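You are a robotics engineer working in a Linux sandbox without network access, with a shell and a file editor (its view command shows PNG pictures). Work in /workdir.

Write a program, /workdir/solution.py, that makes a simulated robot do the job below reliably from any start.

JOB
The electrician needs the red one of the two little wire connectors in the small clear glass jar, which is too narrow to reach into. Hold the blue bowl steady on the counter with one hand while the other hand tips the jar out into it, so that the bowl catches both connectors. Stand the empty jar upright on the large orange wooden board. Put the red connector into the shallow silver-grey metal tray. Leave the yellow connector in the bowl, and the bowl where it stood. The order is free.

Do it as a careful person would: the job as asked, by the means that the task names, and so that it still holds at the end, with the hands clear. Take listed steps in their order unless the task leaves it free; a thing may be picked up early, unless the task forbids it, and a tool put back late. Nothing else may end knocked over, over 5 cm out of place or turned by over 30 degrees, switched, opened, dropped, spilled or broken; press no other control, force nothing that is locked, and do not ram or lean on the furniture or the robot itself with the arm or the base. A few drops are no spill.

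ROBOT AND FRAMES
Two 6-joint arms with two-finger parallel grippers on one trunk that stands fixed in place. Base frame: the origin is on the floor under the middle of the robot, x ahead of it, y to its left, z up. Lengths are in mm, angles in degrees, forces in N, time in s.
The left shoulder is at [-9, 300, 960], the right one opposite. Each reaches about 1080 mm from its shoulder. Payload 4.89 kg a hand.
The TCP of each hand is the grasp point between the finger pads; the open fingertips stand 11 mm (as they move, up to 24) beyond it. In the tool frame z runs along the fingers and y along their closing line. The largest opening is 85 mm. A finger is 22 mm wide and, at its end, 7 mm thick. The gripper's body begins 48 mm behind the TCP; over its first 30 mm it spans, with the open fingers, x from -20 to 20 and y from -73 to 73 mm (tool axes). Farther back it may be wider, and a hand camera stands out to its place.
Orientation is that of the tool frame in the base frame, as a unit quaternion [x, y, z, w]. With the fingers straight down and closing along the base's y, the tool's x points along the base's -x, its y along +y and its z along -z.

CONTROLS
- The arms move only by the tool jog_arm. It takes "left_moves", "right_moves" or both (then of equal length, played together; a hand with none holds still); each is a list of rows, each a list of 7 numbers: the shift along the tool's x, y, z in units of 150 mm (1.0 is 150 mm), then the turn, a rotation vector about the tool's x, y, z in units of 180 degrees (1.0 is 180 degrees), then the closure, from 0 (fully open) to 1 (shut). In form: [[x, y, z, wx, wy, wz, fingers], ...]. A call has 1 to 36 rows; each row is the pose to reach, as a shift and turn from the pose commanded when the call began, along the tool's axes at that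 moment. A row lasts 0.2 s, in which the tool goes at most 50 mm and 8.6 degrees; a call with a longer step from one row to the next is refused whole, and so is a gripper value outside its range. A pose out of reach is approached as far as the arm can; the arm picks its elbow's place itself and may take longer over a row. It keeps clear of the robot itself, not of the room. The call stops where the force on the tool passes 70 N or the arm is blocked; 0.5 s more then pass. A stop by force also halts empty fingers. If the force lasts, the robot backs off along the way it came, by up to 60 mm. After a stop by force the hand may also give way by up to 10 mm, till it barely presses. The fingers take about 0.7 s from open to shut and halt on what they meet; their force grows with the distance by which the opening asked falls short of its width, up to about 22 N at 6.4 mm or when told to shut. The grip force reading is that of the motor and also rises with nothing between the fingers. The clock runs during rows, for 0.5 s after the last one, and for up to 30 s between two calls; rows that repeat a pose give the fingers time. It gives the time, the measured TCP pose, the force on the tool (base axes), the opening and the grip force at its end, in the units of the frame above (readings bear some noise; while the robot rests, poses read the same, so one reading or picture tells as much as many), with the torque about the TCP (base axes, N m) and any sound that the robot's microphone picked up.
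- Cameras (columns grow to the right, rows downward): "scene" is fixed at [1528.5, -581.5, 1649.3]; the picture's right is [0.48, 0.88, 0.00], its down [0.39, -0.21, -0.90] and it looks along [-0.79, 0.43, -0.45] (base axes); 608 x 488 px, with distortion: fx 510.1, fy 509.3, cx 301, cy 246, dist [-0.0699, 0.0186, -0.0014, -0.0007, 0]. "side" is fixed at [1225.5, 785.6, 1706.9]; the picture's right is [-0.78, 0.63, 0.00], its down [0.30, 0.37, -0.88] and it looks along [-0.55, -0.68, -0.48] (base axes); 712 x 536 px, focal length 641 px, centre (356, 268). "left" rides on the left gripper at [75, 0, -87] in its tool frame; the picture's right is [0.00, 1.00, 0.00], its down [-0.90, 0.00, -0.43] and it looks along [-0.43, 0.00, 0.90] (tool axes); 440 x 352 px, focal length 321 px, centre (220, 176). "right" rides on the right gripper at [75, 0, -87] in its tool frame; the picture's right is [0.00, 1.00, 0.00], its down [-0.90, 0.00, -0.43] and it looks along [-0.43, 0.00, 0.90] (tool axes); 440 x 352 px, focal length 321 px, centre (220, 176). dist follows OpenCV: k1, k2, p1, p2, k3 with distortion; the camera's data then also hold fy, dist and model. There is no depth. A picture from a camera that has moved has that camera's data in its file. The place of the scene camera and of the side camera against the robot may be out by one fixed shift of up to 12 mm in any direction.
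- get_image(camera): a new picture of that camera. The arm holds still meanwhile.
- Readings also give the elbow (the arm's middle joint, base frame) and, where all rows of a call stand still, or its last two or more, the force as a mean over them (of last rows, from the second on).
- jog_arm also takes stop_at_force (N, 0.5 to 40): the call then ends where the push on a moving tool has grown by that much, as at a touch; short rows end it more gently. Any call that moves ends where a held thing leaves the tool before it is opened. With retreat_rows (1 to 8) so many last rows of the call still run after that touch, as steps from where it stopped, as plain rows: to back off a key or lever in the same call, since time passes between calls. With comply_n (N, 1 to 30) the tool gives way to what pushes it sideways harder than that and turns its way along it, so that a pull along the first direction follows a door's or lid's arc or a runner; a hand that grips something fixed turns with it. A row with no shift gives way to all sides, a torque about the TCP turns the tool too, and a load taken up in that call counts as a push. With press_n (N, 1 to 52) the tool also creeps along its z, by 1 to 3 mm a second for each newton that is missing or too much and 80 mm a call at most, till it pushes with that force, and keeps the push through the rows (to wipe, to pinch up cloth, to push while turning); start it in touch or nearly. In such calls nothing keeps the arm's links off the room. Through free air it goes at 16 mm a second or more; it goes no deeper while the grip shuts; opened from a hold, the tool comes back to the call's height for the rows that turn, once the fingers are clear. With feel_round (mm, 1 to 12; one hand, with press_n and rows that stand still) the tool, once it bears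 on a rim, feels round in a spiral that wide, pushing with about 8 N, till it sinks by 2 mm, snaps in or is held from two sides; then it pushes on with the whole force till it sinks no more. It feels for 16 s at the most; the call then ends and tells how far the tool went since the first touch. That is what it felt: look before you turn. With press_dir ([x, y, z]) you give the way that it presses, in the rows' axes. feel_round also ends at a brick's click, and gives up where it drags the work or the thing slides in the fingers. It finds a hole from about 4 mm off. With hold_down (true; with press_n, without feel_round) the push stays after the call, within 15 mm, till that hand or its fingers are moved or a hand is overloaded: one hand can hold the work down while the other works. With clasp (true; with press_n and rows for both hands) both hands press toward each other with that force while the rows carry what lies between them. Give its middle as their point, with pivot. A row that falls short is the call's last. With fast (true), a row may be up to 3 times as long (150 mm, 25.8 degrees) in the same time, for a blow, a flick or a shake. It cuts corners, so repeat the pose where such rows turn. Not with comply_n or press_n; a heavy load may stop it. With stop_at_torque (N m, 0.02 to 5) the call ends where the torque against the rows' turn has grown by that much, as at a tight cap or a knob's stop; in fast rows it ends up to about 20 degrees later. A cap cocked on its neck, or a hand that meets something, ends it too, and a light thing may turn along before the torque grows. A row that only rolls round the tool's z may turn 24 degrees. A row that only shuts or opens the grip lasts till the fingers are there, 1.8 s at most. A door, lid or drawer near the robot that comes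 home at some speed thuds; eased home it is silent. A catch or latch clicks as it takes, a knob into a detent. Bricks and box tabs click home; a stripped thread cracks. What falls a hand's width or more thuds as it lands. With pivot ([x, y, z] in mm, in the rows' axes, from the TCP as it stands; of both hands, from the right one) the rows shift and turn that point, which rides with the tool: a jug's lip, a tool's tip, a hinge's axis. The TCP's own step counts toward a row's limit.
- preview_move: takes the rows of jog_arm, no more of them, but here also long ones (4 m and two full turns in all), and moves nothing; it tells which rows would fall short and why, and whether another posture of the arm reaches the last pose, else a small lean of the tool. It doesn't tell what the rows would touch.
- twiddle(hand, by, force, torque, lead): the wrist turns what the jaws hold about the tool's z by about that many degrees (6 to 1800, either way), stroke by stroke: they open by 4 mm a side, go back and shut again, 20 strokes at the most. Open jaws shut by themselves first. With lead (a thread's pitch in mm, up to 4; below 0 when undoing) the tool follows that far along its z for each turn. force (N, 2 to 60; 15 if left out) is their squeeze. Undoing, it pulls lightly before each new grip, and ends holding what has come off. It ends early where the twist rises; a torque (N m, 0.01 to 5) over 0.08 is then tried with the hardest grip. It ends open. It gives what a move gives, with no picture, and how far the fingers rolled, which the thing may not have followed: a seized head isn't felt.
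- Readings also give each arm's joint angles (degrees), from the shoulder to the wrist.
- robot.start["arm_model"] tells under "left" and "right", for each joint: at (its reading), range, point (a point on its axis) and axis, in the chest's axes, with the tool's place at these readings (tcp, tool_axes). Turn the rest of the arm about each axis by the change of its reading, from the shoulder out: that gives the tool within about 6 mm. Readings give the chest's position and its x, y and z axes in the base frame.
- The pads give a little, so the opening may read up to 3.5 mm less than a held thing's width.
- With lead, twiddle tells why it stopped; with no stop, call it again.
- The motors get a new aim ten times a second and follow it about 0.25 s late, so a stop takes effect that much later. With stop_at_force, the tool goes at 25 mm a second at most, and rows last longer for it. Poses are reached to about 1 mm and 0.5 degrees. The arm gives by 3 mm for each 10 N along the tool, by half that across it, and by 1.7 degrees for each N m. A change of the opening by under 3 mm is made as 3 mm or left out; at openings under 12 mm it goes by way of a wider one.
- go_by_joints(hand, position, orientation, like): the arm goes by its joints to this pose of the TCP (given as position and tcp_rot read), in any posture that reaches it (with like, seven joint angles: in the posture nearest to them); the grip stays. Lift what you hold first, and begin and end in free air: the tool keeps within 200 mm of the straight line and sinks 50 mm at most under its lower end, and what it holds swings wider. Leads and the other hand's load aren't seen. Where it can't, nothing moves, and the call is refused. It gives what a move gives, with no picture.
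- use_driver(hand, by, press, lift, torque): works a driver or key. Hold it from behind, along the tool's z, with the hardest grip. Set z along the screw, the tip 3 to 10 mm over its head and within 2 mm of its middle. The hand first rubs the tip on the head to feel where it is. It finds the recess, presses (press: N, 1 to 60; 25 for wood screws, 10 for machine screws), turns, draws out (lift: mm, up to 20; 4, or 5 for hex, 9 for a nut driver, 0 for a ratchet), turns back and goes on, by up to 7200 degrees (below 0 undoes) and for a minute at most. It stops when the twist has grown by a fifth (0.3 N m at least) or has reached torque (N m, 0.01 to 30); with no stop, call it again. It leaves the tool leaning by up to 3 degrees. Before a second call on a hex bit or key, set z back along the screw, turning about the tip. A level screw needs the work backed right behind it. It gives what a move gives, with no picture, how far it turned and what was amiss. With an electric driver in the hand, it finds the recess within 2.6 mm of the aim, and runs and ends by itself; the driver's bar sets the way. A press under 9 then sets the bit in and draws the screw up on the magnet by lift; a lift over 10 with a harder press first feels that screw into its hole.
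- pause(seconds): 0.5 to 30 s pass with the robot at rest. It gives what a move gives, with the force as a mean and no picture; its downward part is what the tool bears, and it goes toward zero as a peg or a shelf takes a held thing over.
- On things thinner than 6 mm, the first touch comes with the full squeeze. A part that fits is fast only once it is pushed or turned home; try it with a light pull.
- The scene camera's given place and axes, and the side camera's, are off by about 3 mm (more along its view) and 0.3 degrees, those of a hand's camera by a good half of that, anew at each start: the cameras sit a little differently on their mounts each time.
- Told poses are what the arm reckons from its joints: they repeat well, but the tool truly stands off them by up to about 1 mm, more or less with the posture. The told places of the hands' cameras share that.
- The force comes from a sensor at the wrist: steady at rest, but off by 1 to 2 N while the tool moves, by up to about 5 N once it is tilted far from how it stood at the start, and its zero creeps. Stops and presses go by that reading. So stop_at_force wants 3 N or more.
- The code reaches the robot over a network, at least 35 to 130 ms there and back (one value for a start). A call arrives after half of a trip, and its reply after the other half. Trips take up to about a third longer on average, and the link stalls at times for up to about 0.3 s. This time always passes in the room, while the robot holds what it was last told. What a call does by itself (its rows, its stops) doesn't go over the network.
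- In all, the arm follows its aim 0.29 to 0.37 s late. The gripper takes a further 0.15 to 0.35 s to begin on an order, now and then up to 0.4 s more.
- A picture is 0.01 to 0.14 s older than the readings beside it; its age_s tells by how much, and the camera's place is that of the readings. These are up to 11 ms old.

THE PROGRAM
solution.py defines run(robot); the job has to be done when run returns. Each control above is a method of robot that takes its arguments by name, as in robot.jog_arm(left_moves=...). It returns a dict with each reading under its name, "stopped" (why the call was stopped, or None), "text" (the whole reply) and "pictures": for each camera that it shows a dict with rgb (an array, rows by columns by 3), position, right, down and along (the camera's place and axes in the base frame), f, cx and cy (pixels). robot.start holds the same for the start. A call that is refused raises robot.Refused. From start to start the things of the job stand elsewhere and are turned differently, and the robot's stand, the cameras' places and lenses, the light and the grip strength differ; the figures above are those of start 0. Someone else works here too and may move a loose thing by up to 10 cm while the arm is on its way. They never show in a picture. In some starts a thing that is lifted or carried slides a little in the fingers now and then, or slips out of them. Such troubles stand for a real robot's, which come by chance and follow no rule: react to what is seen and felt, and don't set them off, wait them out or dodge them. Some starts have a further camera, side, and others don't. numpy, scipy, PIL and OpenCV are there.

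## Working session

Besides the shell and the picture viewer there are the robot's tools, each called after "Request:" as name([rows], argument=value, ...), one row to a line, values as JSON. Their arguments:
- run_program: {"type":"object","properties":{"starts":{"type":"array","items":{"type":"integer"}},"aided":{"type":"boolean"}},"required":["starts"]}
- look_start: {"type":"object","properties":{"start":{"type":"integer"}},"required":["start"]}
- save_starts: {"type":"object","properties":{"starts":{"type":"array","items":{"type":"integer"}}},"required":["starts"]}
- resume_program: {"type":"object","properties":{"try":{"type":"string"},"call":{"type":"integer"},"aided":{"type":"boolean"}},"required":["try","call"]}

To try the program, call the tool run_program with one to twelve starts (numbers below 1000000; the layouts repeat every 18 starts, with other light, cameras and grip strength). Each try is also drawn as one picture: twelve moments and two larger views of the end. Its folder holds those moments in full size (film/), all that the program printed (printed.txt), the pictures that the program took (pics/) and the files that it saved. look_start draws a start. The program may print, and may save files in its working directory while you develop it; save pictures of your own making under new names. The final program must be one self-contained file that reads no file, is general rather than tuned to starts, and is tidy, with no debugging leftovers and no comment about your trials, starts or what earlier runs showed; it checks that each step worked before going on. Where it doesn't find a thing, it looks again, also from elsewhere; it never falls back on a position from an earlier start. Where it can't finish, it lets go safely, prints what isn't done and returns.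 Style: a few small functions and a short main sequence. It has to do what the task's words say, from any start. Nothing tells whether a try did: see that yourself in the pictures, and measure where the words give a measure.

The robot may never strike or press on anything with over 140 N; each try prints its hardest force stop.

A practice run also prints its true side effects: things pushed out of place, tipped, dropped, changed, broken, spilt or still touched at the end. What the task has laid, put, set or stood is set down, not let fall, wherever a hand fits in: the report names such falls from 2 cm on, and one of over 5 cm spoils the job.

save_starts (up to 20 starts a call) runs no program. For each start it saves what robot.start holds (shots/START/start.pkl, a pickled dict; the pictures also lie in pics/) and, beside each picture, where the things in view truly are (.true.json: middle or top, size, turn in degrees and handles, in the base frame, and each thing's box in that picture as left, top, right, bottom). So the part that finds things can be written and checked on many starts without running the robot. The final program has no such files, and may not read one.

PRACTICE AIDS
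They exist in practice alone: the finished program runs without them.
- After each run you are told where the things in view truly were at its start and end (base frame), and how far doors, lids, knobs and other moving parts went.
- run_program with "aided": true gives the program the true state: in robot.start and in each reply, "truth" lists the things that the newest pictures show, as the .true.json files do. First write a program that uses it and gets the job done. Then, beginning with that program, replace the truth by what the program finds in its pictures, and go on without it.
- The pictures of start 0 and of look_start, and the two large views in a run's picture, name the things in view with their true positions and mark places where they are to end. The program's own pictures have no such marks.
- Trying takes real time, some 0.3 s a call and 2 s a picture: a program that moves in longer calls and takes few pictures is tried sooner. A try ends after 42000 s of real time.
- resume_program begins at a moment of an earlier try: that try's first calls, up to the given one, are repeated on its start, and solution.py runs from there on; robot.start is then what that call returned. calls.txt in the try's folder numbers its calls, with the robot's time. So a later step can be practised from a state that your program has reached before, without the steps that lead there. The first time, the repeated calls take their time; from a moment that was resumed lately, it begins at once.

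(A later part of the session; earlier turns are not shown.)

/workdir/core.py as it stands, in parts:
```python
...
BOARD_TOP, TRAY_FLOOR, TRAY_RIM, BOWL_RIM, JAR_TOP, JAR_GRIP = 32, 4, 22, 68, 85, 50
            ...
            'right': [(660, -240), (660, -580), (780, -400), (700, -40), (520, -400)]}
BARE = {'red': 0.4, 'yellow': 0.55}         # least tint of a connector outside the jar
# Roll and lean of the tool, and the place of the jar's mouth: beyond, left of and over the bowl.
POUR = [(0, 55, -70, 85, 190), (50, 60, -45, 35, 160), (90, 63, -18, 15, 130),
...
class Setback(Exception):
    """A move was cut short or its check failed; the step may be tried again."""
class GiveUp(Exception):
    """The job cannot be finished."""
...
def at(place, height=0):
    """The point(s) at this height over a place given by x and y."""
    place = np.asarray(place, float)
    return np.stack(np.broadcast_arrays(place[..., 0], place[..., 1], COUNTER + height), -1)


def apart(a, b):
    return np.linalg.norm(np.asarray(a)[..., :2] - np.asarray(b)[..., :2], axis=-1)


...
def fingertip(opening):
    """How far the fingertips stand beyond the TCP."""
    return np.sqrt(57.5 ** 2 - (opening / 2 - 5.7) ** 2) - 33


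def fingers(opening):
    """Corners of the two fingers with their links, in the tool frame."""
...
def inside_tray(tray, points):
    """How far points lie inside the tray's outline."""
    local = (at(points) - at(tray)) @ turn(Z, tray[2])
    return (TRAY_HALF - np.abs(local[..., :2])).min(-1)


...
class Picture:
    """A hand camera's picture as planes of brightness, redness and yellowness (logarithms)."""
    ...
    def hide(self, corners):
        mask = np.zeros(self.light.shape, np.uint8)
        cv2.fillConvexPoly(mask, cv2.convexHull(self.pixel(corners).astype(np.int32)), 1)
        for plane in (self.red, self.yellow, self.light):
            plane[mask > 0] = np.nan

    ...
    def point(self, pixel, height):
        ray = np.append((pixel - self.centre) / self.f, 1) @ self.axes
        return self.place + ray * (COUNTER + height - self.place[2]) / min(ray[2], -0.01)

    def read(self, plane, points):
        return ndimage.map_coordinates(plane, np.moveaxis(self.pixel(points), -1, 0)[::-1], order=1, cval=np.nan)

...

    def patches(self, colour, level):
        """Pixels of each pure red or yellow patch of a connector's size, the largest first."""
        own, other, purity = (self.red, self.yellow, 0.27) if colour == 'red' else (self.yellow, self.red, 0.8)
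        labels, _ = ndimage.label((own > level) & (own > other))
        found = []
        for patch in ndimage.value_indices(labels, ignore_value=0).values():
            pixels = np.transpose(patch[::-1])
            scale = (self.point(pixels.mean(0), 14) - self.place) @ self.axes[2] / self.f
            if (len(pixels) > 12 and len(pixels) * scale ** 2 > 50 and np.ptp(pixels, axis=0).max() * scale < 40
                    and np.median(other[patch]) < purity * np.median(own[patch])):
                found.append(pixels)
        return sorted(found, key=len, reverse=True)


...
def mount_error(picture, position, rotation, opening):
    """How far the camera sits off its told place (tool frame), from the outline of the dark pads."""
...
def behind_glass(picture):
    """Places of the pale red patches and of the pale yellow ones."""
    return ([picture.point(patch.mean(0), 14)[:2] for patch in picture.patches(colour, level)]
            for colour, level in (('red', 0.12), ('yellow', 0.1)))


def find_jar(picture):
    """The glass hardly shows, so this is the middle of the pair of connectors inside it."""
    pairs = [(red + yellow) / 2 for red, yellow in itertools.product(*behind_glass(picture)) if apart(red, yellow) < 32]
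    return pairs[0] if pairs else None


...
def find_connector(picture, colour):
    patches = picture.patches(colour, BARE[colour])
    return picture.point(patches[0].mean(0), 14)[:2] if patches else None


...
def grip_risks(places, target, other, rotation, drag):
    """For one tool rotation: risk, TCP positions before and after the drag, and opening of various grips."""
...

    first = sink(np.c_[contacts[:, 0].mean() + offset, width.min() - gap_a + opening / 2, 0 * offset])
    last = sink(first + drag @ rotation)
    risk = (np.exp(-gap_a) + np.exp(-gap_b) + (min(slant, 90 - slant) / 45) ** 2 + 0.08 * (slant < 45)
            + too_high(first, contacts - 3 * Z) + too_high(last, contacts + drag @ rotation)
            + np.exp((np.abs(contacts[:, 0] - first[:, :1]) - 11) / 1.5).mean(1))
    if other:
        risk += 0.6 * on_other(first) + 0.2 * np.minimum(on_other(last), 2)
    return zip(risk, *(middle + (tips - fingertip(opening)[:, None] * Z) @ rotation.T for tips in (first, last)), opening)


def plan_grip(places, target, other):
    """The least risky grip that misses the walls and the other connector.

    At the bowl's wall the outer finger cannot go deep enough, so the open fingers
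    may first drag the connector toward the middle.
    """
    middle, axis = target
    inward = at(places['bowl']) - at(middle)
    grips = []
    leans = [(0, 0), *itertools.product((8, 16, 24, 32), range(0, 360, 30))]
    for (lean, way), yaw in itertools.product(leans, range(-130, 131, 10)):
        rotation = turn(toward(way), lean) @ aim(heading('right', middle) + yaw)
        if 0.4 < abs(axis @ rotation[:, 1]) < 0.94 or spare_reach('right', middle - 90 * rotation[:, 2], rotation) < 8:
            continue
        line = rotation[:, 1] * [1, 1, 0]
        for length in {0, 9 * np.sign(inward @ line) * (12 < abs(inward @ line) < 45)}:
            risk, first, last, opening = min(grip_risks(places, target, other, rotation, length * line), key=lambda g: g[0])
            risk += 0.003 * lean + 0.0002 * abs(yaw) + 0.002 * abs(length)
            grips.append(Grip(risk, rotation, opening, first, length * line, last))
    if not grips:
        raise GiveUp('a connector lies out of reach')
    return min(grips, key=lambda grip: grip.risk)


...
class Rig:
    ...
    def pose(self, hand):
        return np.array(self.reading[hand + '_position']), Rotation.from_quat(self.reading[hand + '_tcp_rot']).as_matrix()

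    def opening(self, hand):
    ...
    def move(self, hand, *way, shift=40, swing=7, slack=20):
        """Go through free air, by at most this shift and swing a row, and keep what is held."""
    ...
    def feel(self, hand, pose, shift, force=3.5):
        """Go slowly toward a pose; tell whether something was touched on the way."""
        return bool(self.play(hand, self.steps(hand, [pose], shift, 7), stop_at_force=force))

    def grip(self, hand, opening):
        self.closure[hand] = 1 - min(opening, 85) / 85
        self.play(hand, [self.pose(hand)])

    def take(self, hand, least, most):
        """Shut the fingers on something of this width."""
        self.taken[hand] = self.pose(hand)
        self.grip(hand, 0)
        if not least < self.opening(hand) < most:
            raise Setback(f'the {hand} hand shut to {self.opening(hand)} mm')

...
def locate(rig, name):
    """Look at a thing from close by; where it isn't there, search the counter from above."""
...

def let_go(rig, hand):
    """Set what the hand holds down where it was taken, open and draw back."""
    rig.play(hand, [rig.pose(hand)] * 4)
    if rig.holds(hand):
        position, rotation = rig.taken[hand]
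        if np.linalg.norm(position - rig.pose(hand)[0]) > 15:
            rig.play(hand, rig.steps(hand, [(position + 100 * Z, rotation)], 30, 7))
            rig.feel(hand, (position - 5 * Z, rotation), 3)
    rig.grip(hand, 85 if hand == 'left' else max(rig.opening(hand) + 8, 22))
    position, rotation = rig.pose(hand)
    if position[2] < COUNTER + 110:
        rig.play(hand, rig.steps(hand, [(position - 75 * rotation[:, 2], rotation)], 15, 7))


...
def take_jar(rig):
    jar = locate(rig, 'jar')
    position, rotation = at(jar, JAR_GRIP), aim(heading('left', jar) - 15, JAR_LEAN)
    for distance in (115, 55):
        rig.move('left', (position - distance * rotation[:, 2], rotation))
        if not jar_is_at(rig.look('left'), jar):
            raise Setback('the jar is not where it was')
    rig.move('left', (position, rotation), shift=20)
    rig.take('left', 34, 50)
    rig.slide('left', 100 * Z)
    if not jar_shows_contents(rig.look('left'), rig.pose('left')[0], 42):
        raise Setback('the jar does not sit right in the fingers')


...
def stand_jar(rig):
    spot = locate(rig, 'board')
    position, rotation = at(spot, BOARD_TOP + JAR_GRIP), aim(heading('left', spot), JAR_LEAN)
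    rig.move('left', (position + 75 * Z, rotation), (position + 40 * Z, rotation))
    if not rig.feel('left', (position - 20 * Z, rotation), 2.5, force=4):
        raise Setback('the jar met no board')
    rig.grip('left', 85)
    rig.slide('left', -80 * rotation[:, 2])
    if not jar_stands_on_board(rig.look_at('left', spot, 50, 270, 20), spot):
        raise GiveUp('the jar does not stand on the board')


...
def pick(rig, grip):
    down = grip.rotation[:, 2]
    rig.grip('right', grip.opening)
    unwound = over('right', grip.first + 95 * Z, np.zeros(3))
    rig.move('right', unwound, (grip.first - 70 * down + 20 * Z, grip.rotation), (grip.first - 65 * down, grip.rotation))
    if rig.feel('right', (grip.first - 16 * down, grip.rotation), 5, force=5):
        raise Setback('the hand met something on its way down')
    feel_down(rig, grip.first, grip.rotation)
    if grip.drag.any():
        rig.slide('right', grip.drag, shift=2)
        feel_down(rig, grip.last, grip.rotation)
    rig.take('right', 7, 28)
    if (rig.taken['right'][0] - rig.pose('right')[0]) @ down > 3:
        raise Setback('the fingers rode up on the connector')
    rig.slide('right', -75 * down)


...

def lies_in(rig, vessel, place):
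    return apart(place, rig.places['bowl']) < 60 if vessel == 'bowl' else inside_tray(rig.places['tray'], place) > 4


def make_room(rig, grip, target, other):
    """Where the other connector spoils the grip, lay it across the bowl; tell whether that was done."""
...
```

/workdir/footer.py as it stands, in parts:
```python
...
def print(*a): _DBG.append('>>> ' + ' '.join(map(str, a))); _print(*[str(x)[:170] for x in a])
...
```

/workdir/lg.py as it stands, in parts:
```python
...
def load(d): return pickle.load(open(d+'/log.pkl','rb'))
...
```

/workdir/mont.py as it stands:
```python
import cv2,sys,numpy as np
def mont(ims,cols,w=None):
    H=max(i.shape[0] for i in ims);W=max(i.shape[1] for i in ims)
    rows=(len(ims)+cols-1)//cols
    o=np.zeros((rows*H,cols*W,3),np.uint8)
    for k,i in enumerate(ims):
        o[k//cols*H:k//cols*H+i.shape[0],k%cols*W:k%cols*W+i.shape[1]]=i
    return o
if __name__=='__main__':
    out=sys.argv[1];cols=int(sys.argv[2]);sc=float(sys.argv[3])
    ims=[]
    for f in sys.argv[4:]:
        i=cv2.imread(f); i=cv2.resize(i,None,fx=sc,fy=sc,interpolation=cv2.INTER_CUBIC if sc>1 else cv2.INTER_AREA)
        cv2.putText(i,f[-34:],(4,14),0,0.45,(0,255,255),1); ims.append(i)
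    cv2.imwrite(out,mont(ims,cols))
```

```bash
cd /workdir && cp core.py core_old.py && python - <<'E'
s=open('core.py').read()
s=s.replace("""BARE = {'red': 0.4, 'yellow': 0.55}         # least tint of a connector outside the jar
""","""# A connector's least tint, and the largest share of the other tint in it: in the open and behind glass.
BARE = {'red': (0.4, 0.22), 'yellow': (0.55, 0.4)}
PALE = {'red': (0.12, 0.27), 'yellow': (0.1, 0.8)}
""")
s=s.replace('''    def patches(self, colour, level):
        """Pixels of each pure red or yellow patch of a connector's size, the largest first."""
        own, other, purity = (self.red, self.yellow, 0.27) if colour == 'red' else (self.yellow, self.red, 0.8)
''','''    def patches(self, colour, limits):
        """Pixels of each pure red or yellow patch of a connector's size, the plainest to see first."""
        own, other = (self.red, self.yellow) if colour == 'red' else (self.yellow, self.red)
        level, share = limits[colour]
''')
s=s.replace("< purity * np.median(own[patch])):\n                found.append(pixels)\n        return sorted(found, key=len, reverse=True)","< share * np.median(own[patch])):\n                found.append(pixels)\n        return sorted(found, key=lambda pixels: (level - own[pixels[:, 1], pixels[:, 0]]).sum())")
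s=s.replace('''    return ([picture.point(patch.mean(0), 14)[:2] for patch in picture.patches(colour, level)]
            for colour, level in (('red', 0.12), ('yellow', 0.1)))''','''    return ([picture.point(patch.mean(0), 14)[:2] for patch in picture.patches(colour, PALE)] for colour in PALE)''')
s=s.replace("picture.patches(colour, BARE[colour])","picture.patches(colour, BARE)")
open('core.py','w').write(s)
E
diff core_old.py core.py; cat > cmp.py <<'E'
import glob,pickle,numpy as np
import core as N, core_old as O
from core import Rotation,fingers
n=0;d_=0
for d in sorted(glob.glob('runs/*/log.pkl')):
    if int(d[5:8])<9: continue
    try: L=pickle.load(open(d,'rb'))
    except Exception: continue
    cam={}
    for name,c,data,truth,rd in L:
        if c not in('left','right') or not truth: continue
        pos=np.array(rd[c+'_position']);rot=Rotation.from_quat(rd[c+'_tcp_rot']).as_matrix();op=rd[c+'_opening']
        if c not in cam: cam[c]=N.Picture(data).cast
        res=[]
        for M in (O,N):
            p=M.Picture(data,cam[c])
            for f in fingers(op): p.hide(pos+f@rot.T)
            res.append([M.find_jar(p)] if c=='left' else [M.find_connector(p,k) for k in ('red','yellow')] if name.endswith('locate') and ('sort' in name or 'practice/locate' in name) else [])
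        for k,(a,b) in enumerate(zip(*res)):
            n+=1
            if (a is None)!=(b is None) or a is not None and np.abs(a-b).max()>1:
                print(d[5:-8],name[:50],c,k,None if a is None else a.round(),None if b is None else b.round(),[t['centre'][:2] for t in truth if t['name'].endswith('connector')])
print(n)
E
python cmp.py
```

```text
27c27,29
< BARE = {'red': 0.4, 'yellow': 0.55}         # least tint of a connector outside the jar
---
> # A connector's least tint, and the largest share of the other tint in it: in the open and behind glass.
> BARE = {'red': (0.4, 0.22), 'yellow': (0.55, 0.4)}
> PALE = {'red': (0.12, 0.27), 'yellow': (0.1, 0.8)}
166,168c168,171
<     def patches(self, colour, level):
<         """Pixels of each pure red or yellow patch of a connector's size, the largest first."""
<         own, other, purity = (self.red, self.yellow, 0.27) if colour == 'red' else (self.yellow, self.red, 0.8)
---
>     def patches(self, colour, limits):
>         """Pixels of each pure red or yellow patch of a connector's size, the plainest to see first."""
>         own, other = (self.red, self.yellow) if colour == 'red' else (self.yellow, self.red)
>         level, share = limits[colour]
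175c178
<                     and np.median(other[patch]) < purity * np.median(own[patch])):
---
>                     and np.median(other[patch]) < share * np.median(own[patch])):
177c180
<         return sorted(found, key=len, reverse=True)
---
>         return sorted(found, key=lambda pixels: (level - own[pixels[:, 1], pixels[:, 0]]).sum())
251,252c254
<     return ([picture.point(patch.mean(0), 14)[:2] for patch in picture.patches(colour, level)]
<             for colour, level in (('red', 0.12), ('yellow', 0.1)))
---
>     return ([picture.point(patch.mean(0), 14)[:2] for patch in picture.patches(colour, PALE)] for colour in PALE)
268c270
<     patches = picture.patches(colour, BARE[colour])
---
>     patches = picture.patches(colour, BARE)
277c279
<         patches = [p for p in picture.patches(colour, BARE[colour]) if apart(picture.point(p.mean(0), 14), near) < 45]
---
>         patches = [p for p in picture.patches(colour, BARE) if apart(picture.point(p.mean(0), 14), near) < 45]
010_start20 10 practice/locate right 0 [1003. -345.] None [[710.0, 108.0], [710.0, 92.0]]
014_start37 48 practice/sort_connectors/deliver/locate right 0 [ 977. -345.] None [[710.0, 92.0], [698.0, 98.0]]
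021_start52 161 practice/sort_connectors/deliver/locate right 1 [994. 662.] None [[701.0, -426.0], [792.0, 46.0]]
1486
```

```bash
cd /workdir && python - <<'E'
s=open('core.py').read()
a="""    rig.move('left', (position, rotation), shift=20)
    rig.take('left', 34, 50)
"""
b="""    if rig.feel('left', (position, rotation), 5, force=6):
        raise Setback('something is in the way of the jar')
    rig.take('left', 34, 50)
"""
assert a in s; s=s.replace(a,b)
a="""    jar = locate(rig, 'jar')
    position, rotation = at(jar, JAR_GRIP)"""
b="""    jar = locate(rig, 'jar')
    if lies_in(rig, 'bowl', jar):
        raise GiveUp('the jar is lost')
    position, rotation = at(jar, JAR_GRIP)"""
assert a in s; s=s.replace(a,b)
a="""def lies_in(rig, vessel, place):
    return apart(place, rig.places['bowl']) < 60 if vessel == 'bowl' else inside_tray(rig.places['tray'], place) > 4


"""
assert a in s; s=s.replace(a,'').replace("def let_go(rig, hand):",a+"def let_go(rig, hand):")
a="(position - 20 * Z, rotation), 2.5, force=4)"
assert a in s; s=s.replace(a,"(position - 28 * Z, rotation), 2.5, force=4)")
open('core.py','w').write(s)
E
python - <<'E'
import pickle,numpy as np,core as N,core_old as O
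from core import Rotation,fingers
L=[e for e in pickle.load(open('runs/021_start52/log.pkl','rb')) if e[1]=='right']
def pose(rd): return np.array(rd['right_position']),Rotation.from_quat(rd['right_tcp_rot']).as_matrix(),rd['right_opening']
f=N.Picture(L[0][2]);sh=N.mount_error(f,*pose(L[0][4]))
e=[e for e in L if e[0].startswith('159 ')][0];pos,rot,op=pose(e[4])
for M in (O,N):
    p=M.Picture(e[2],f.cast,rot@sh)
    for g in fingers(op): p.hide(pos+g@rot.T)
    print(M.__name__,M.find_connector(p,'yellow'))
E
cp core.py solution.py; python -m pyflakes solution.py 2>&1 | head; awk 'length>120' solution.py | wc -l; wc -l solution.py; grep -n 'truth\|open(\|pickle' solution.py
```

```text
core_old [836.61173569 333.96576326]
core [789.70722577  45.13724887]
python3.13: No module named pyflakes
4
700 solution.py
```

```bash
cd /workdir && python - <<'E'
s=open('core.py').read()
def rep(a,b):
    global s
    assert s.count(a)==1,a
    s=s.replace(a,b)
rep("""    return zip(risk, *(middle + (tips - fingertip(opening)[:, None] * Z) @ rotation.T for tips in (first, last)), opening)
""","""    first, last = (middle + (tips - fingertip(opening)[:, None] * Z) @ rotation.T for tips in (first, last))
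    return zip(risk, first, last, opening)
""")
rep("""            risk, first, last, opening = min(grip_risks(places, target, other, rotation, length * line), key=lambda g: g[0])
""","""            choices = grip_risks(places, target, other, rotation, length * line)
            risk, first, last, opening = min(choices, key=lambda choice: choice[0])
""")
rep("""        return np.array(self.reading[hand + '_position']), Rotation.from_quat(self.reading[hand + '_tcp_rot']).as_matrix()
""","""        rotation = Rotation.from_quat(self.reading[hand + '_tcp_rot']).as_matrix()
        return np.array(self.reading[hand + '_position']), rotation
""")
rep("""    rig.move('right', unwound, (grip.first - 70 * down + 20 * Z, grip.rotation), (grip.first - 65 * down, grip.rotation))
""","""    rig.move('right', unwound, *[(grip.first + back, grip.rotation) for back in (20 * Z - 70 * down, -65 * down)])
""")
open('core.py','w').write(s)
E
awk 'length>120' core.py; cp core.py solution.py; python -c "import solution; print('ok')"; md5sum solution.py
```

```text
ok
081dfa166870f6fb4b7b498a658ae25b  solution.py
```

Request:
run_program(starts=[100,101,102,103,104,105,106,107,108,109,110,111], aided=false)

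```text
start 100: the program ran to its end; ended at 137 s after 77 calls; force stops 0; side effects: none; picture: runs/022_start100/film.png
truly, at the start (base frame, mm): cereal bowl middle [685.0, -224.0, 1094.0], turned -149.0 degrees; small jar middle [710.0, 0.0, 1103.0], turned -90.0 degrees; veneered shelf board middle [848.0, 305.0, 1084.0], turned -130.0 degrees; wire connector middle [710.0, 8.0, 1076.0], turned -90.0 degrees; drip tray middle [738.0, -668.0, 1071.0], turned -16.0 degrees; wire connector middle [710.0, -8.0, 1076.0], turned -90.0 degrees; drill bit middle [648.0, 123.0, 1063.0], turned -160.0 degrees
truly, at the end (base frame, mm): cereal bowl middle [689.0, -224.0, 1094.0], turned -153.0 degrees; small jar middle [844.0, 264.0, 1135.0], turned -53.0 degrees; veneered shelf board middle [848.0, 305.0, 1084.0], turned -130.0 degrees; wire connector middle [733.0, -670.0, 1070.0], turned 63.0 degrees; drip tray middle [738.0, -668.0, 1071.0], turned -16.0 degrees; wire connector middle [710.0, -212.0, 1074.0], turned -128.0 degrees; plywood offcut middle [846.0, 317.0, 1068.0], turned -132.0 degrees; steel pipe sleeve middle [961.0, 347.0, 1109.0], turned -90.0 degrees; drill bit middle [648.0, 123.0, 1063.0], turned -160.0 degrees; drill bit middle [711.0, 76.0, 1063.0], turned -130.0 degrees; wall plug bag middle [783.0, 535.0, 1107.0], turned -130.0 degrees; screw bag middle [639.0, 532.0, 1080.0], turned -125.0 degrees; screw case middle [1030.0, -150.0, 1074.0], turned -90.0 degrees; bit pack middle [1000.0, -400.0, 1065.0], turned -90.0 degrees; first bar clamp release middle [726.0, 653.0, 1072.0], slid to -0.0 (shut 0.0, open 5.0); tool belt middle [964.0, 604.0, 1122.0], turned -132.0 degrees
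truly, parts that move: first bar clamp release slides from 0 (shut) to 5 (open) mm: -0 at the start, -0 to -0 on the way, -0 at the end
Done.

start 101: the program ran to its end; ended at 134 s after 74 calls; force stops 0; side effects: none; picture: runs/022_start101/film.png
truly, at the start (base frame, mm): cereal bowl middle [711.0, -110.0, 1094.0], turned -53.0 degrees; small jar middle [710.0, 50.0, 1103.0], turned -90.0 degrees; veneered shelf board middle [848.0, 355.0, 1084.0], turned -130.0 degrees; wire connector middle [710.0, 58.0, 1076.0], turned -90.0 degrees; drip tray middle [721.0, -641.0, 1071.0], turned 148.0 degrees; wire connector middle [710.0, 42.0, 1076.0], turned -90.0 degrees; drill bit middle [648.0, 173.0, 1063.0], turned -160.0 degrees
truly, at the end (base frame, mm): cereal bowl middle [710.0, -110.0, 1094.0], turned -53.0 degrees; small jar middle [841.0, 304.0, 1135.0], turned -54.0 degrees; veneered shelf board middle [848.0, 355.0, 1084.0], turned -130.0 degrees; wire connector middle [720.0, -643.0, 1070.0], turned -115.0 degrees; drip tray middle [721.0, -641.0, 1071.0], turned 148.0 degrees; wire connector middle [675.0, -100.0, 1080.0], turned 27.0 degrees; steel pipe sleeve middle [961.0, 397.0, 1109.0], turned -90.0 degrees; drill bit middle [648.0, 173.0, 1063.0], turned -160.0 degrees; drill bit middle [711.0, 125.0, 1063.0], turned -130.0 degrees; wall plug bag middle [783.0, 585.0, 1107.0], turned -130.0 degrees; screw case middle [1030.0, -100.0, 1074.0], turned -90.0 degrees; screw bag middle [639.0, 582.0, 1080.0], turned -125.0 degrees; bit pack middle [1000.0, -350.0, 1065.0], turned -90.0 degrees
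truly, parts that move: first bar clamp jaw slides from -44 (shut) to 130 (open) mm: 0 at the start, 0 to 0 on the way, 0 at the end
Done.

start 102: the program ran to its end; ended at 195 s after 100 calls; force stops 0; side effects: none; picture: runs/022_start102/film.png
truly, at the start (base frame, mm): cereal bowl middle [748.0, 41.0, 1094.0], turned -80.0 degrees; small jar middle [710.0, 200.0, 1103.0], turned -90.0 degrees; veneered shelf board middle [848.0, 505.0, 1084.0], turned -130.0 degrees; wire connector middle [710.0, 208.0, 1076.0], turned -90.0 degrees; drip tray middle [830.0, -389.0, 1071.0], turned 122.0 degrees; wire connector middle [710.0, 192.0, 1076.0], turned -90.0 degrees
truly, at the end (base frame, mm): cereal bowl middle [748.0, 41.0, 1094.0], turned -80.0 degrees; small jar middle [866.0, 486.0, 1135.0], turned -52.0 degrees; veneered shelf board middle [848.0, 505.0, 1084.0], turned -130.0 degrees; wire connector middle [829.0, -391.0, 1070.0], turned -109.0 degrees; drip tray middle [830.0, -389.0, 1071.0], turned 122.0 degrees; wire connector middle [750.0, 53.0, 1074.0], turned 160.0 degrees; plywood offcut middle [846.0, 517.0, 1068.0], turned -132.0 degrees; steel pipe sleeve middle [961.0, 547.0, 1109.0], turned -90.0 degrees; drill bit middle [711.0, 275.0, 1063.0], turned -130.0 degrees; drill bit middle [648.0, 323.0, 1063.0], turned -160.0 degrees; wall plug bag middle [783.0, 735.0, 1107.0], turned -130.0 degrees; screw case middle [1030.0, 50.0, 1074.0], turned -90.0 degrees; screw bag middle [639.0, 732.0, 1080.0], turned -125.0 degrees; bit pack middle [1000.0, -200.0, 1065.0], turned -90.0 degrees; tool belt middle [964.0, 804.0, 1122.0], turned -132.0 degrees; first bar clamp release middle [726.0, 852.0, 1072.0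], slid to -0.0 (shut 0.0, open 5.0)
truly, parts that move: first bar clamp release slides from 0 (shut) to 5 (open) mm: -0 at the start, -0 to -0 on the way, -0 at the end
Done.

start 103: the program ran to its end; ended at 133 s after 75 calls; force stops 0; side effects: none; picture: runs/022_start103/film.png
truly, at the start (base frame, mm): cereal bowl middle [778.0, -12.0, 1094.0], turned -180.0 degrees; small jar middle [710.0, 100.0, 1103.0], turned -90.0 degrees; veneered shelf board middle [848.0, 405.0, 1084.0], turned -130.0 degrees; wire connector middle [710.0, 108.0, 1076.0], turned -90.0 degrees; drip tray middle [865.0, -381.0, 1071.0], turned 66.0 degrees; wire connector middle [710.0, 92.0, 1076.0], turned -90.0 degrees; drill bit middle [648.0, 223.0, 1063.0], turned -160.0 degrees
truly, at the end (base frame, mm): cereal bowl middle [780.0, -11.0, 1094.0], turned 178.0 degrees; small jar middle [845.0, 351.0, 1135.0], turned -63.0 degrees; veneered shelf board middle [848.0, 405.0, 1084.0], turned -130.0 degrees; wire connector middle [846.0, -382.0, 1070.0], turned -30.0 degrees; drip tray middle [865.0, -381.0, 1071.0], turned 66.0 degrees; wire connector middle [766.0, 1.0, 1074.0], turned 113.0 degrees; plywood offcut middle [846.0, 417.0, 1068.0], turned -132.0 degrees; steel pipe sleeve middle [961.0, 447.0, 1109.0], turned -90.0 degrees; drill bit middle [711.0, 175.0, 1063.0], turned -130.0 degrees; drill bit middle [648.0, 223.0, 1063.0], turned -160.0 degrees; screw case middle [1030.0, -50.0, 1074.0], turned -90.0 degrees; wall plug bag middle [783.0, 635.0, 1107.0], turned -130.0 degrees; screw bag middle [639.0, 632.0, 1080.0], turned -125.0 degrees; bit pack middle [1000.0, -300.0, 1065.0], turned -90.0 degrees; first bar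 clamp release middle [726.0, 752.0, 1072.0], slid to -0.0 (shut 0.0, open 5.0)
truly, parts that move: first bar clamp release slides from 0 (shut) to 5 (open) mm: -0 at the start, -0 to -0 on the way, -0 at the end
Done.

start 104: the program ran to its end; ended at 188 s after 97 calls; force stops 0; side effects: none; picture: runs/022_start104/film.png
truly, at the start (base frame, mm): cereal bowl middle [678.0, -63.0, 1094.0], turned -29.0 degrees; small jar middle [710.0, 200.0, 1103.0], turned -90.0 degrees; veneered shelf board middle [848.0, 505.0, 1084.0], turned -130.0 degrees; wire connector middle [710.0, 208.0, 1076.0], turned -90.0 degrees; drip tray middle [772.0, -410.0, 1071.0], turned -120.0 degrees; wire connector middle [710.0, 192.0, 1076.0], turned -90.0 degrees
truly, at the end (base frame, mm): cereal bowl middle [678.0, -63.0, 1094.0], turned -29.0 degrees; small jar middle [863.0, 485.0, 1135.0], turned -53.0 degrees; veneered shelf board middle [848.0, 505.0, 1084.0], turned -130.0 degrees; wire connector middle [775.0, -412.0, 1070.0], turned 158.0 degrees; drip tray middle [772.0, -410.0, 1071.0], turned -120.0 degrees; wire connector middle [668.0, -57.0, 1074.0], turned -72.0 degrees; plywood offcut middle [846.0, 517.0, 1068.0], turned -132.0 degrees; steel pipe sleeve middle [961.0, 547.0, 1109.0], turned -90.0 degrees; drill bit middle [648.0, 323.0, 1063.0], turned -160.0 degrees; drill bit middle [711.0, 275.0, 1063.0], turned -130.0 degrees; wall plug bag middle [783.0, 735.0, 1107.0], turned -130.0 degrees; screw bag middle [639.0, 732.0, 1080.0], turned -125.0 degrees; bit pack middle [1000.0, -200.0, 1065.0], turned -90.0 degrees; screw case middle [1030.0, 50.0, 1074.0], turned -90.0 degrees; tool belt middle [964.0, 804.0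, 1122.0], turned -132.0 degrees
truly, parts that move: first bar clamp jaw slides from -44 (shut) to 130 (open) mm: 0 at the start, 0 to 0 on the way, 0 at the end
Done.

start 105: the program ran to its end; ended at 190 s after 94 calls; force stops 0; side effects: none; picture: runs/022_start105/film.png
truly, at the start (base frame, mm): cereal bowl middle [769.0, -153.0, 1094.0], turned 93.0 degrees; small jar middle [710.0, 200.0, 1103.0], turned -90.0 degrees; veneered shelf board middle [848.0, 505.0, 1084.0], turned -130.0 degrees; wire connector middle [710.0, 208.0, 1076.0], turned -90.0 degrees; drip tray middle [786.0, -438.0, 1071.0], turned -94.0 degrees; wire connector middle [710.0, 192.0, 1076.0], turned -90.0 degrees
truly, at the end (base frame, mm): cereal bowl middle [771.0, -152.0, 1094.0], turned 91.0 degrees; small jar middle [870.0, 478.0, 1135.0], turned -63.0 degrees; veneered shelf board middle [848.0, 505.0, 1084.0], turned -130.0 degrees; wire connector middle [782.0, -441.0, 1070.0], turned 87.0 degrees; drip tray middle [786.0, -438.0, 1071.0], turned -94.0 degrees; wire connector middle [767.0, -166.0, 1074.0], turned -174.0 degrees; plywood offcut middle [846.0, 517.0, 1068.0], turned -132.0 degrees; steel pipe sleeve middle [961.0, 547.0, 1109.0], turned -90.0 degrees; bit pack middle [1000.0, -200.0, 1065.0], turned -90.0 degrees; drill bit middle [648.0, 323.0, 1063.0], turned -160.0 degrees; drill bit middle [711.0, 275.0, 1063.0], turned -130.0 degrees; wall plug bag middle [783.0, 735.0, 1107.0], turned -130.0 degrees; screw bag middle [639.0, 732.0, 1080.0], turned -125.0 degrees; screw case middle [1030.0, 50.0, 1074.0], turned -90.0 degrees; tool belt middle [964.0, 804.0, 1122.0], turned -132.0 degrees; first bar clamp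 release middle [726.0, 852.0, 1072.0], slid to -0.0 (shut 0.0, open 5.0)
truly, parts that move: first bar clamp release slides from 0 (shut) to 5 (open) mm: -0 at the start, -0 to -0 on the way, -0 at the end
Done.

start 106: the program ran to its end; ended at 136 s after 80 calls; force stops 0; side effects: none; picture: runs/022_start106/film.png
truly, at the start (base frame, mm): cereal bowl middle [802.0, 28.0, 1094.0], turned -12.0 degrees; small jar middle [710.0, 200.0, 1103.0], turned -90.0 degrees; veneered shelf board middle [848.0, 505.0, 1084.0], turned -130.0 degrees; wire connector middle [710.0, 208.0, 1076.0], turned -90.0 degrees; drip tray middle [700.0, -425.0, 1071.0], turned 120.0 degrees; wire connector middle [710.0, 192.0, 1076.0], turned -90.0 degrees
truly, at the end (base frame, mm): cereal bowl middle [805.0, 29.0, 1094.0], turned -15.0 degrees; small jar middle [870.0, 484.0, 1135.0], turned -53.0 degrees; veneered shelf board middle [848.0, 505.0, 1084.0], turned -130.0 degrees; wire connector middle [694.0, -425.0, 1070.0], turned -43.0 degrees; drip tray middle [700.0, -425.0, 1071.0], turned 120.0 degrees; wire connector middle [793.0, 22.0, 1074.0], turned -38.0 degrees; steel pipe sleeve middle [961.0, 547.0, 1109.0], turned -90.0 degrees; screw case middle [1030.0, 50.0, 1074.0], turned -90.0 degrees; drill bit middle [648.0, 323.0, 1063.0], turned -160.0 degrees; drill bit middle [711.0, 275.0, 1063.0], turned -130.0 degrees; wall plug bag middle [783.0, 735.0, 1107.0], turned -130.0 degrees; bit pack middle [1000.0, -200.0, 1065.0], turned -90.0 degrees; screw bag middle [639.0, 732.0, 1080.0], turned -125.0 degrees; tool belt middle [964.0, 804.0, 1122.0], turned -132.0 degrees
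truly, parts that move: first bar clamp jaw slides from -44 (shut) to 130 (open) mm: 0 at the start, 0 to 0 on the way, 0 at the end
Done.

start 107: the program ran to its end; ended at 78 s after 54 calls; force stops 0; side effects: shot jar tipped; shot jar was dropped, not set down; picture: runs/022_start107/film.png
truly, at the start (base frame, mm): cereal bowl middle [671.0, -162.0, 1094.0], turned -121.0 degrees; small jar middle [610.0, 0.0, 1103.0], turned -90.0 degrees; veneered shelf board middle [748.0, 305.0, 1084.0], turned -130.0 degrees; wire connector middle [610.0, 8.0, 1076.0], turned -90.0 degrees; drip tray middle [608.0, -553.0, 1071.0], turned 116.0 degrees; wire connector middle [610.0, -8.0, 1076.0], turned -90.0 degrees; drill bit middle [548.0, 123.0, 1063.0], turned -160.0 degrees; drill bit middle [611.0, 75.0, 1063.0], turned -130.0 degrees
truly, at the end (base frame, mm): cereal bowl middle [672.0, -161.0, 1094.0], turned -122.0 degrees; small jar middle [694.0, 3.0, 1080.0], turned -72.0 degrees; veneered shelf board middle [748.0, 305.0, 1084.0], turned -130.0 degrees; wire connector middle [687.0, -1.0, 1070.0], turned 103.0 degrees; drip tray middle [608.0, -553.0, 1071.0], turned 116.0 degrees; wire connector middle [785.0, 121.0, 1066.0], turned -31.0 degrees; screw case middle [930.0, -150.0, 1074.0], turned -90.0 degrees; bit pack middle [900.0, -400.0, 1065.0], turned -90.0 degrees; drill bit middle [611.0, 75.0, 1063.0], turned -130.0 degrees; drill bit middle [548.0, 123.0, 1063.0], turned -160.0 degrees; screw bag middle [539.0, 532.0, 1080.0], turned -125.0 degrees; plywood offcut middle [746.0, 317.0, 1068.0], turned -132.0 degrees; wall plug bag middle [683.0, 535.0, 1107.0], turned -130.0 degrees
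truly, parts that move: first bar clamp release slides from 0 (shut) to 5 (open) mm: -0 at the start, -0 to -0 on the way, -0 at the end; first bar clamp jaw slides from -44 (shut) to 130 (open) mm: 0 at the start, 0 to 0 on the way, 0 at the end; first bar clamp trigger turns from 0 (shut) to 20 (open) degrees: -0 at the start, -0 to -0 on the way, -0 at the end
empty_jar: the left hand was stopped or lost its hold (stopped in row 8 (left hand): the held thing left the tool; the commanded pose is now the measured one)
empty_jar: cannot find the jar
Not done: tip the jar out into the held bowl; stand the jar on the board; leave the red connector in the tray and the yellow one in the bowl

start 108: the program ran to its end; ended at 219 s after 106 calls; force stops 0; side effects: none; picture: runs/022_start108/film.png
truly, at the start (base frame, mm): cereal bowl middle [799.0, -277.0, 1094.0], turned 38.0 degrees; small jar middle [710.0, 0.0, 1103.0], turned -90.0 degrees; veneered shelf board middle [848.0, 305.0, 1084.0], turned -130.0 degrees; wire connector middle [710.0, 8.0, 1076.0], turned -90.0 degrees; drip tray middle [739.0, -510.0, 1071.0], turned 48.0 degrees; wire connector middle [710.0, -8.0, 1076.0], turned -90.0 degrees; drill bit middle [648.0, 123.0, 1063.0], turned -160.0 degrees
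truly, at the end (base frame, mm): cereal bowl middle [800.0, -272.0, 1094.0], turned 31.0 degrees; small jar middle [840.0, 261.0, 1135.0], turned -54.0 degrees; veneered shelf board middle [848.0, 305.0, 1084.0], turned -130.0 degrees; wire connector middle [737.0, -512.0, 1070.0], turned 66.0 degrees; drip tray middle [739.0, -510.0, 1071.0], turned 48.0 degrees; wire connector middle [798.0, -258.0, 1074.0], turned 104.0 degrees; plywood offcut middle [846.0, 317.0, 1068.0], turned -132.0 degrees; steel pipe sleeve middle [961.0, 347.0, 1109.0], turned -90.0 degrees; drill bit middle [648.0, 123.0, 1063.0], turned -160.0 degrees; drill bit middle [711.0, 75.0, 1063.0], turned -130.0 degrees; bit pack middle [1000.0, -400.0, 1065.0], turned -90.0 degrees; screw case middle [1030.0, -150.0, 1074.0], turned -90.0 degrees; wall plug bag middle [783.0, 535.0, 1107.0], turned -130.0 degrees; screw bag middle [639.0, 532.0, 1080.0], turned -125.0 degrees; tool belt middle [964.0, 604.0, 1122.0], turned -132.0 degrees
truly, parts that move: first bar clamp release slides from 0 (shut) to 5 (open) mm: -0 at the start, -0 to -0 on the way, -0 at the end
Done.

start 109: the program ran to its end; ended at 221 s after 109 calls; force stops 0; side effects: none; picture: runs/022_start109/film.png
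truly, at the start (base frame, mm): cereal bowl middle [693.0, -67.0, 1094.0], turned -20.0 degrees; small jar middle [710.0, 100.0, 1103.0], turned -90.0 degrees; veneered shelf board middle [848.0, 405.0, 1084.0], turned -130.0 degrees; wire connector middle [710.0, 108.0, 1076.0], turned -90.0 degrees; drip tray middle [610.0, -365.0, 1071.0], turned 4.0 degrees; wire connector middle [710.0, 92.0, 1076.0], turned -90.0 degrees
truly, at the end (base frame, mm): cereal bowl middle [695.0, -67.0, 1094.0], turned -21.0 degrees; small jar middle [845.0, 351.0, 1135.0], turned -54.0 degrees; veneered shelf board middle [848.0, 405.0, 1084.0], turned -130.0 degrees; wire connector middle [614.0, -366.0, 1070.0], turned 180.0 degrees; drip tray middle [610.0, -365.0, 1071.0], turned 4.0 degrees; wire connector middle [690.0, -80.0, 1074.0], turned -71.0 degrees; plywood offcut middle [846.0, 417.0, 1068.0], turned -132.0 degrees; steel pipe sleeve middle [961.0, 447.0, 1109.0], turned -90.0 degrees; drill bit middle [648.0, 223.0, 1063.0], turned -160.0 degrees; drill bit middle [711.0, 175.0, 1063.0], turned -130.0 degrees; wall plug bag middle [783.0, 635.0, 1107.0], turned -130.0 degrees; screw bag middle [639.0, 632.0, 1080.0], turned -125.0 degrees; screw case middle [1030.0, -50.0, 1074.0], turned -90.0 degrees; bit pack middle [1000.0, -300.0, 1065.0], turned -90.0 degrees
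Done.

start 110: the program ran to its end; ended at 131 s after 75 calls; force stops 0; side effects: none; picture: runs/022_start110/film.png
truly, at the start (base frame, mm): cereal bowl middle [747.0, -166.0, 1094.0], turned 162.0 degrees; small jar middle [710.0, 100.0, 1103.0], turned -90.0 degrees; veneered shelf board middle [848.0, 405.0, 1084.0], turned -130.0 degrees; wire connector middle [710.0, 108.0, 1076.0], turned -90.0 degrees; drip tray middle [744.0, -370.0, 1071.0], turned -40.0 degrees; wire connector middle [710.0, 92.0, 1076.0], turned -90.0 degrees; drill bit middle [648.0, 223.0, 1063.0], turned -160.0 degrees
truly, at the end (base frame, mm): cereal bowl middle [750.0, -165.0, 1094.0], turned 159.0 degrees; small jar middle [847.0, 352.0, 1135.0], turned -58.0 degrees; veneered shelf board middle [848.0, 405.0, 1084.0], turned -130.0 degrees; wire connector middle [742.0, -372.0, 1070.0], turned 56.0 degrees; drip tray middle [744.0, -370.0, 1071.0], turned -40.0 degrees; wire connector middle [759.0, -141.0, 1074.0], turned -128.0 degrees; plywood offcut middle [846.0, 417.0, 1068.0], turned -132.0 degrees; steel pipe sleeve middle [961.0, 447.0, 1109.0], turned -90.0 degrees; drill bit middle [648.0, 223.0, 1063.0], turned -160.0 degrees; drill bit middle [711.0, 175.0, 1063.0], turned -130.0 degrees; wall plug bag middle [783.0, 635.0, 1107.0], turned -130.0 degrees; bit pack middle [1000.0, -300.0, 1065.0], turned -90.0 degrees; screw case middle [1030.0, -50.0, 1074.0], turned -90.0 degrees; screw bag middle [639.0, 632.0, 1080.0], turned -125.0 degrees; first bar clamp release middle [726.0, 752.0, 1072.0], slid to -0.0 (shut 0.0, open 5.0)
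truly, parts that move: first bar clamp release slides from 0 (shut) to 5 (open) mm: -0 at the start, -0 to -0 on the way, -0 at the end
Done.

start 111: the program ran to its end; ended at 138 s after 75 calls; force stops 0; side effects: none; picture: runs/022_start111/film.png
truly, at the start (base frame, mm): cereal bowl middle [688.0, -42.0, 1094.0], turned -51.0 degrees; small jar middle [710.0, 100.0, 1103.0], turned -90.0 degrees; veneered shelf board middle [848.0, 405.0, 1084.0], turned -130.0 degrees; wire connector middle [710.0, 108.0, 1076.0], turned -90.0 degrees; drip tray middle [636.0, -335.0, 1071.0], turned 42.0 degrees; wire connector middle [710.0, 92.0, 1076.0], turned -90.0 degrees; drill bit middle [648.0, 223.0, 1063.0], turned -160.0 degrees
truly, at the end (base frame, mm): cereal bowl middle [690.0, -42.0, 1094.0], turned -53.0 degrees; small jar middle [846.0, 348.0, 1135.0], turned -54.0 degrees; veneered shelf board middle [848.0, 405.0, 1084.0], turned -130.0 degrees; wire connector middle [628.0, -338.0, 1070.0], turned -171.0 degrees; drip tray middle [636.0, -335.0, 1071.0], turned 42.0 degrees; wire connector middle [677.0, -56.0, 1074.0], turned 151.0 degrees; plywood offcut middle [846.0, 417.0, 1068.0], turned -132.0 degrees; steel pipe sleeve middle [961.0, 447.0, 1109.0], turned -90.0 degrees; drill bit middle [711.0, 175.0, 1063.0], turned -130.0 degrees; drill bit middle [648.0, 223.0, 1063.0], turned -160.0 degrees; wall plug bag middle [783.0, 635.0, 1107.0], turned -130.0 degrees; screw bag middle [639.0, 632.0, 1080.0], turned -125.0 degrees; screw case middle [1030.0, -50.0, 1074.0], turned -90.0 degrees; bit pack middle [1000.0, -300.0, 1065.0], turned -90.0 degrees; first bar clamp release middle [726.0, 752.0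, 1072.0], slid to -0.0 (shut 0.0, open 5.0)
truly, parts that move: first bar clamp release slides from 0 (shut) to 5 (open) mm: -0 at the start, -0 to -0 on the way, -0 at the end
Done.
```

```bash
cd /workdir && cat runs/022_start107/calls.txt | cut -c1-200 | sed -n 15,60p; ls runs/022_start107 runs/022_start107/pics runs/022_start107/film | head -70
```

```text
15 19.6 s jog_arm
16 19.6 s get_image
17 21.9 s jog_arm
18 22.0 s get_image
19 24.5 s jog_arm
20 27.0 s jog_arm
21 27.1 s get_image
22 29.3 s jog_arm
23 29.3 s get_image
24 32.0 s jog_arm
25 32.2 s get_image
26 35.8 s jog_arm
27 37.6 s jog_arm
28 39.5 s jog_arm
29 39.6 s get_image
30 41.6 s jog_arm
31 41.6 s get_image
32 43.0 s jog_arm
33 43.1 s get_image
34 46.4 s jog_arm
35 49.1 s jog_arm
36 51.4 s jog_arm
37 53.1 s jog_arm
38 55.5 s jog_arm
39 57.5 s jog_arm
40 57.5 s get_image
41 59.5 s jog_arm
42 59.6 s get_image
43 62.0 s jog_arm
44 62.1 s get_image
45 64.8 s jog_arm
46 64.9 s get_image
47 68.7 s jog_arm
48 68.7 s get_image
49 71.5 s jog_arm
50 71.6 s get_image
51 73.4 s jog_arm
52 74.5 s jog_arm
53 76.1 s jog_arm
54 78.0 s jog_arm
runs/022_start107:
calls.txt
film
film.png
pics
printed.txt
solution.py

runs/022_start107/film:
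00_0s.png
01_6s.png
02_14s.png
03_27s.png
04_32s.png
05_38s.png
06_43s.png
07_49s.png
08_56s.png
09_69s.png
10_75s.png
11_78s.png

runs/022_start107/pics:
000_left.json
000_left.png
000_right.json
000_right.png
000_scene.json
000_scene.png
000_side.json
000_side.png
002_left.json
002_left.png
004_left.json
004_left.png
007_left.json
007_left.png
009_left.json
009_left.png
011_right.json
011_right.png
014_right.json
014_right.png
016_right.json
016_right.png
019_right.json
019_right.png
021_right.json
021_right.png
025_right.json
025_right.png
027_right.json
027_right.png
030_right.json
030_right.png
035_left.json
035_left.png
037_left.json
037_left.png
040_left.json
040_left.png
049_left.json
049_left.png
051_left.json
051_left.png
054_left.json
054_left.png
056_left.json
056_left.png
059_left.json
```

View /workdir/runs/022_start107/film.png

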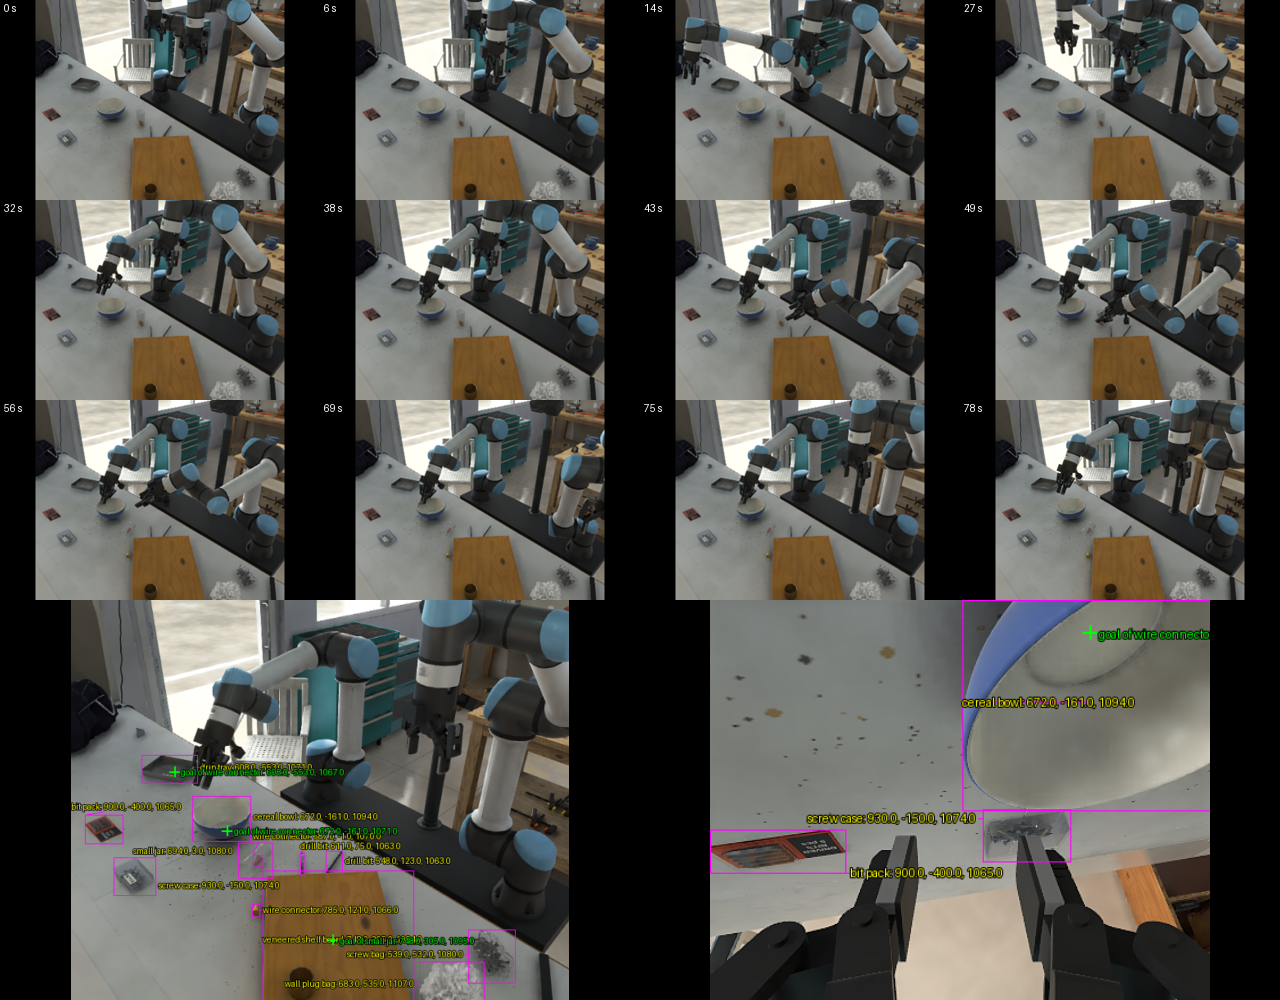

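```bash
cd /workdir && cat > ends.py <<'E'
import glob,sys,cv2
from mont import mont
ims=[]
for d in sorted(glob.glob(sys.argv[1]),key=lambda d:int(d.split('start')[-1])):
    R=sorted(glob.glob(d+'/pics/*_right.png'));L=sorted(glob.glob(d+'/pics/*_left.png'))
    for f in (L[-1],R[-2],R[-1]):
        i=cv2.resize(cv2.imread(f)[:280,50:390],None,fx=.5,fy=.5,interpolation=cv2.INTER_AREA)
        cv2.putText(i,d.split('start')[-1],(3,13),0,0.45,(0,255,255),1);ims.append(i)
cv2.imwrite('v/a.png',mont(ims,9))
E
python ends.py 'runs/022_*'; python - <<'E'
import glob,cv2
from mont import mont
L=sorted(glob.glob('/workdir/runs/022_start107/pics/*_left.png'))
print([l[-12:] for l in L])
cv2.imwrite('/workdir/v/b.png',mont([cv2.imread(f) for f in L[6:12]],3))
E
```

```text
['000_left.png', '002_left.png', '004_left.png', '007_left.png', '009_left.png', '035_left.png', '037_left.png', '040_left.png', '049_left.png', '051_left.png', '054_left.png', '056_left.png', '059_left.png', '061_left.png']
```

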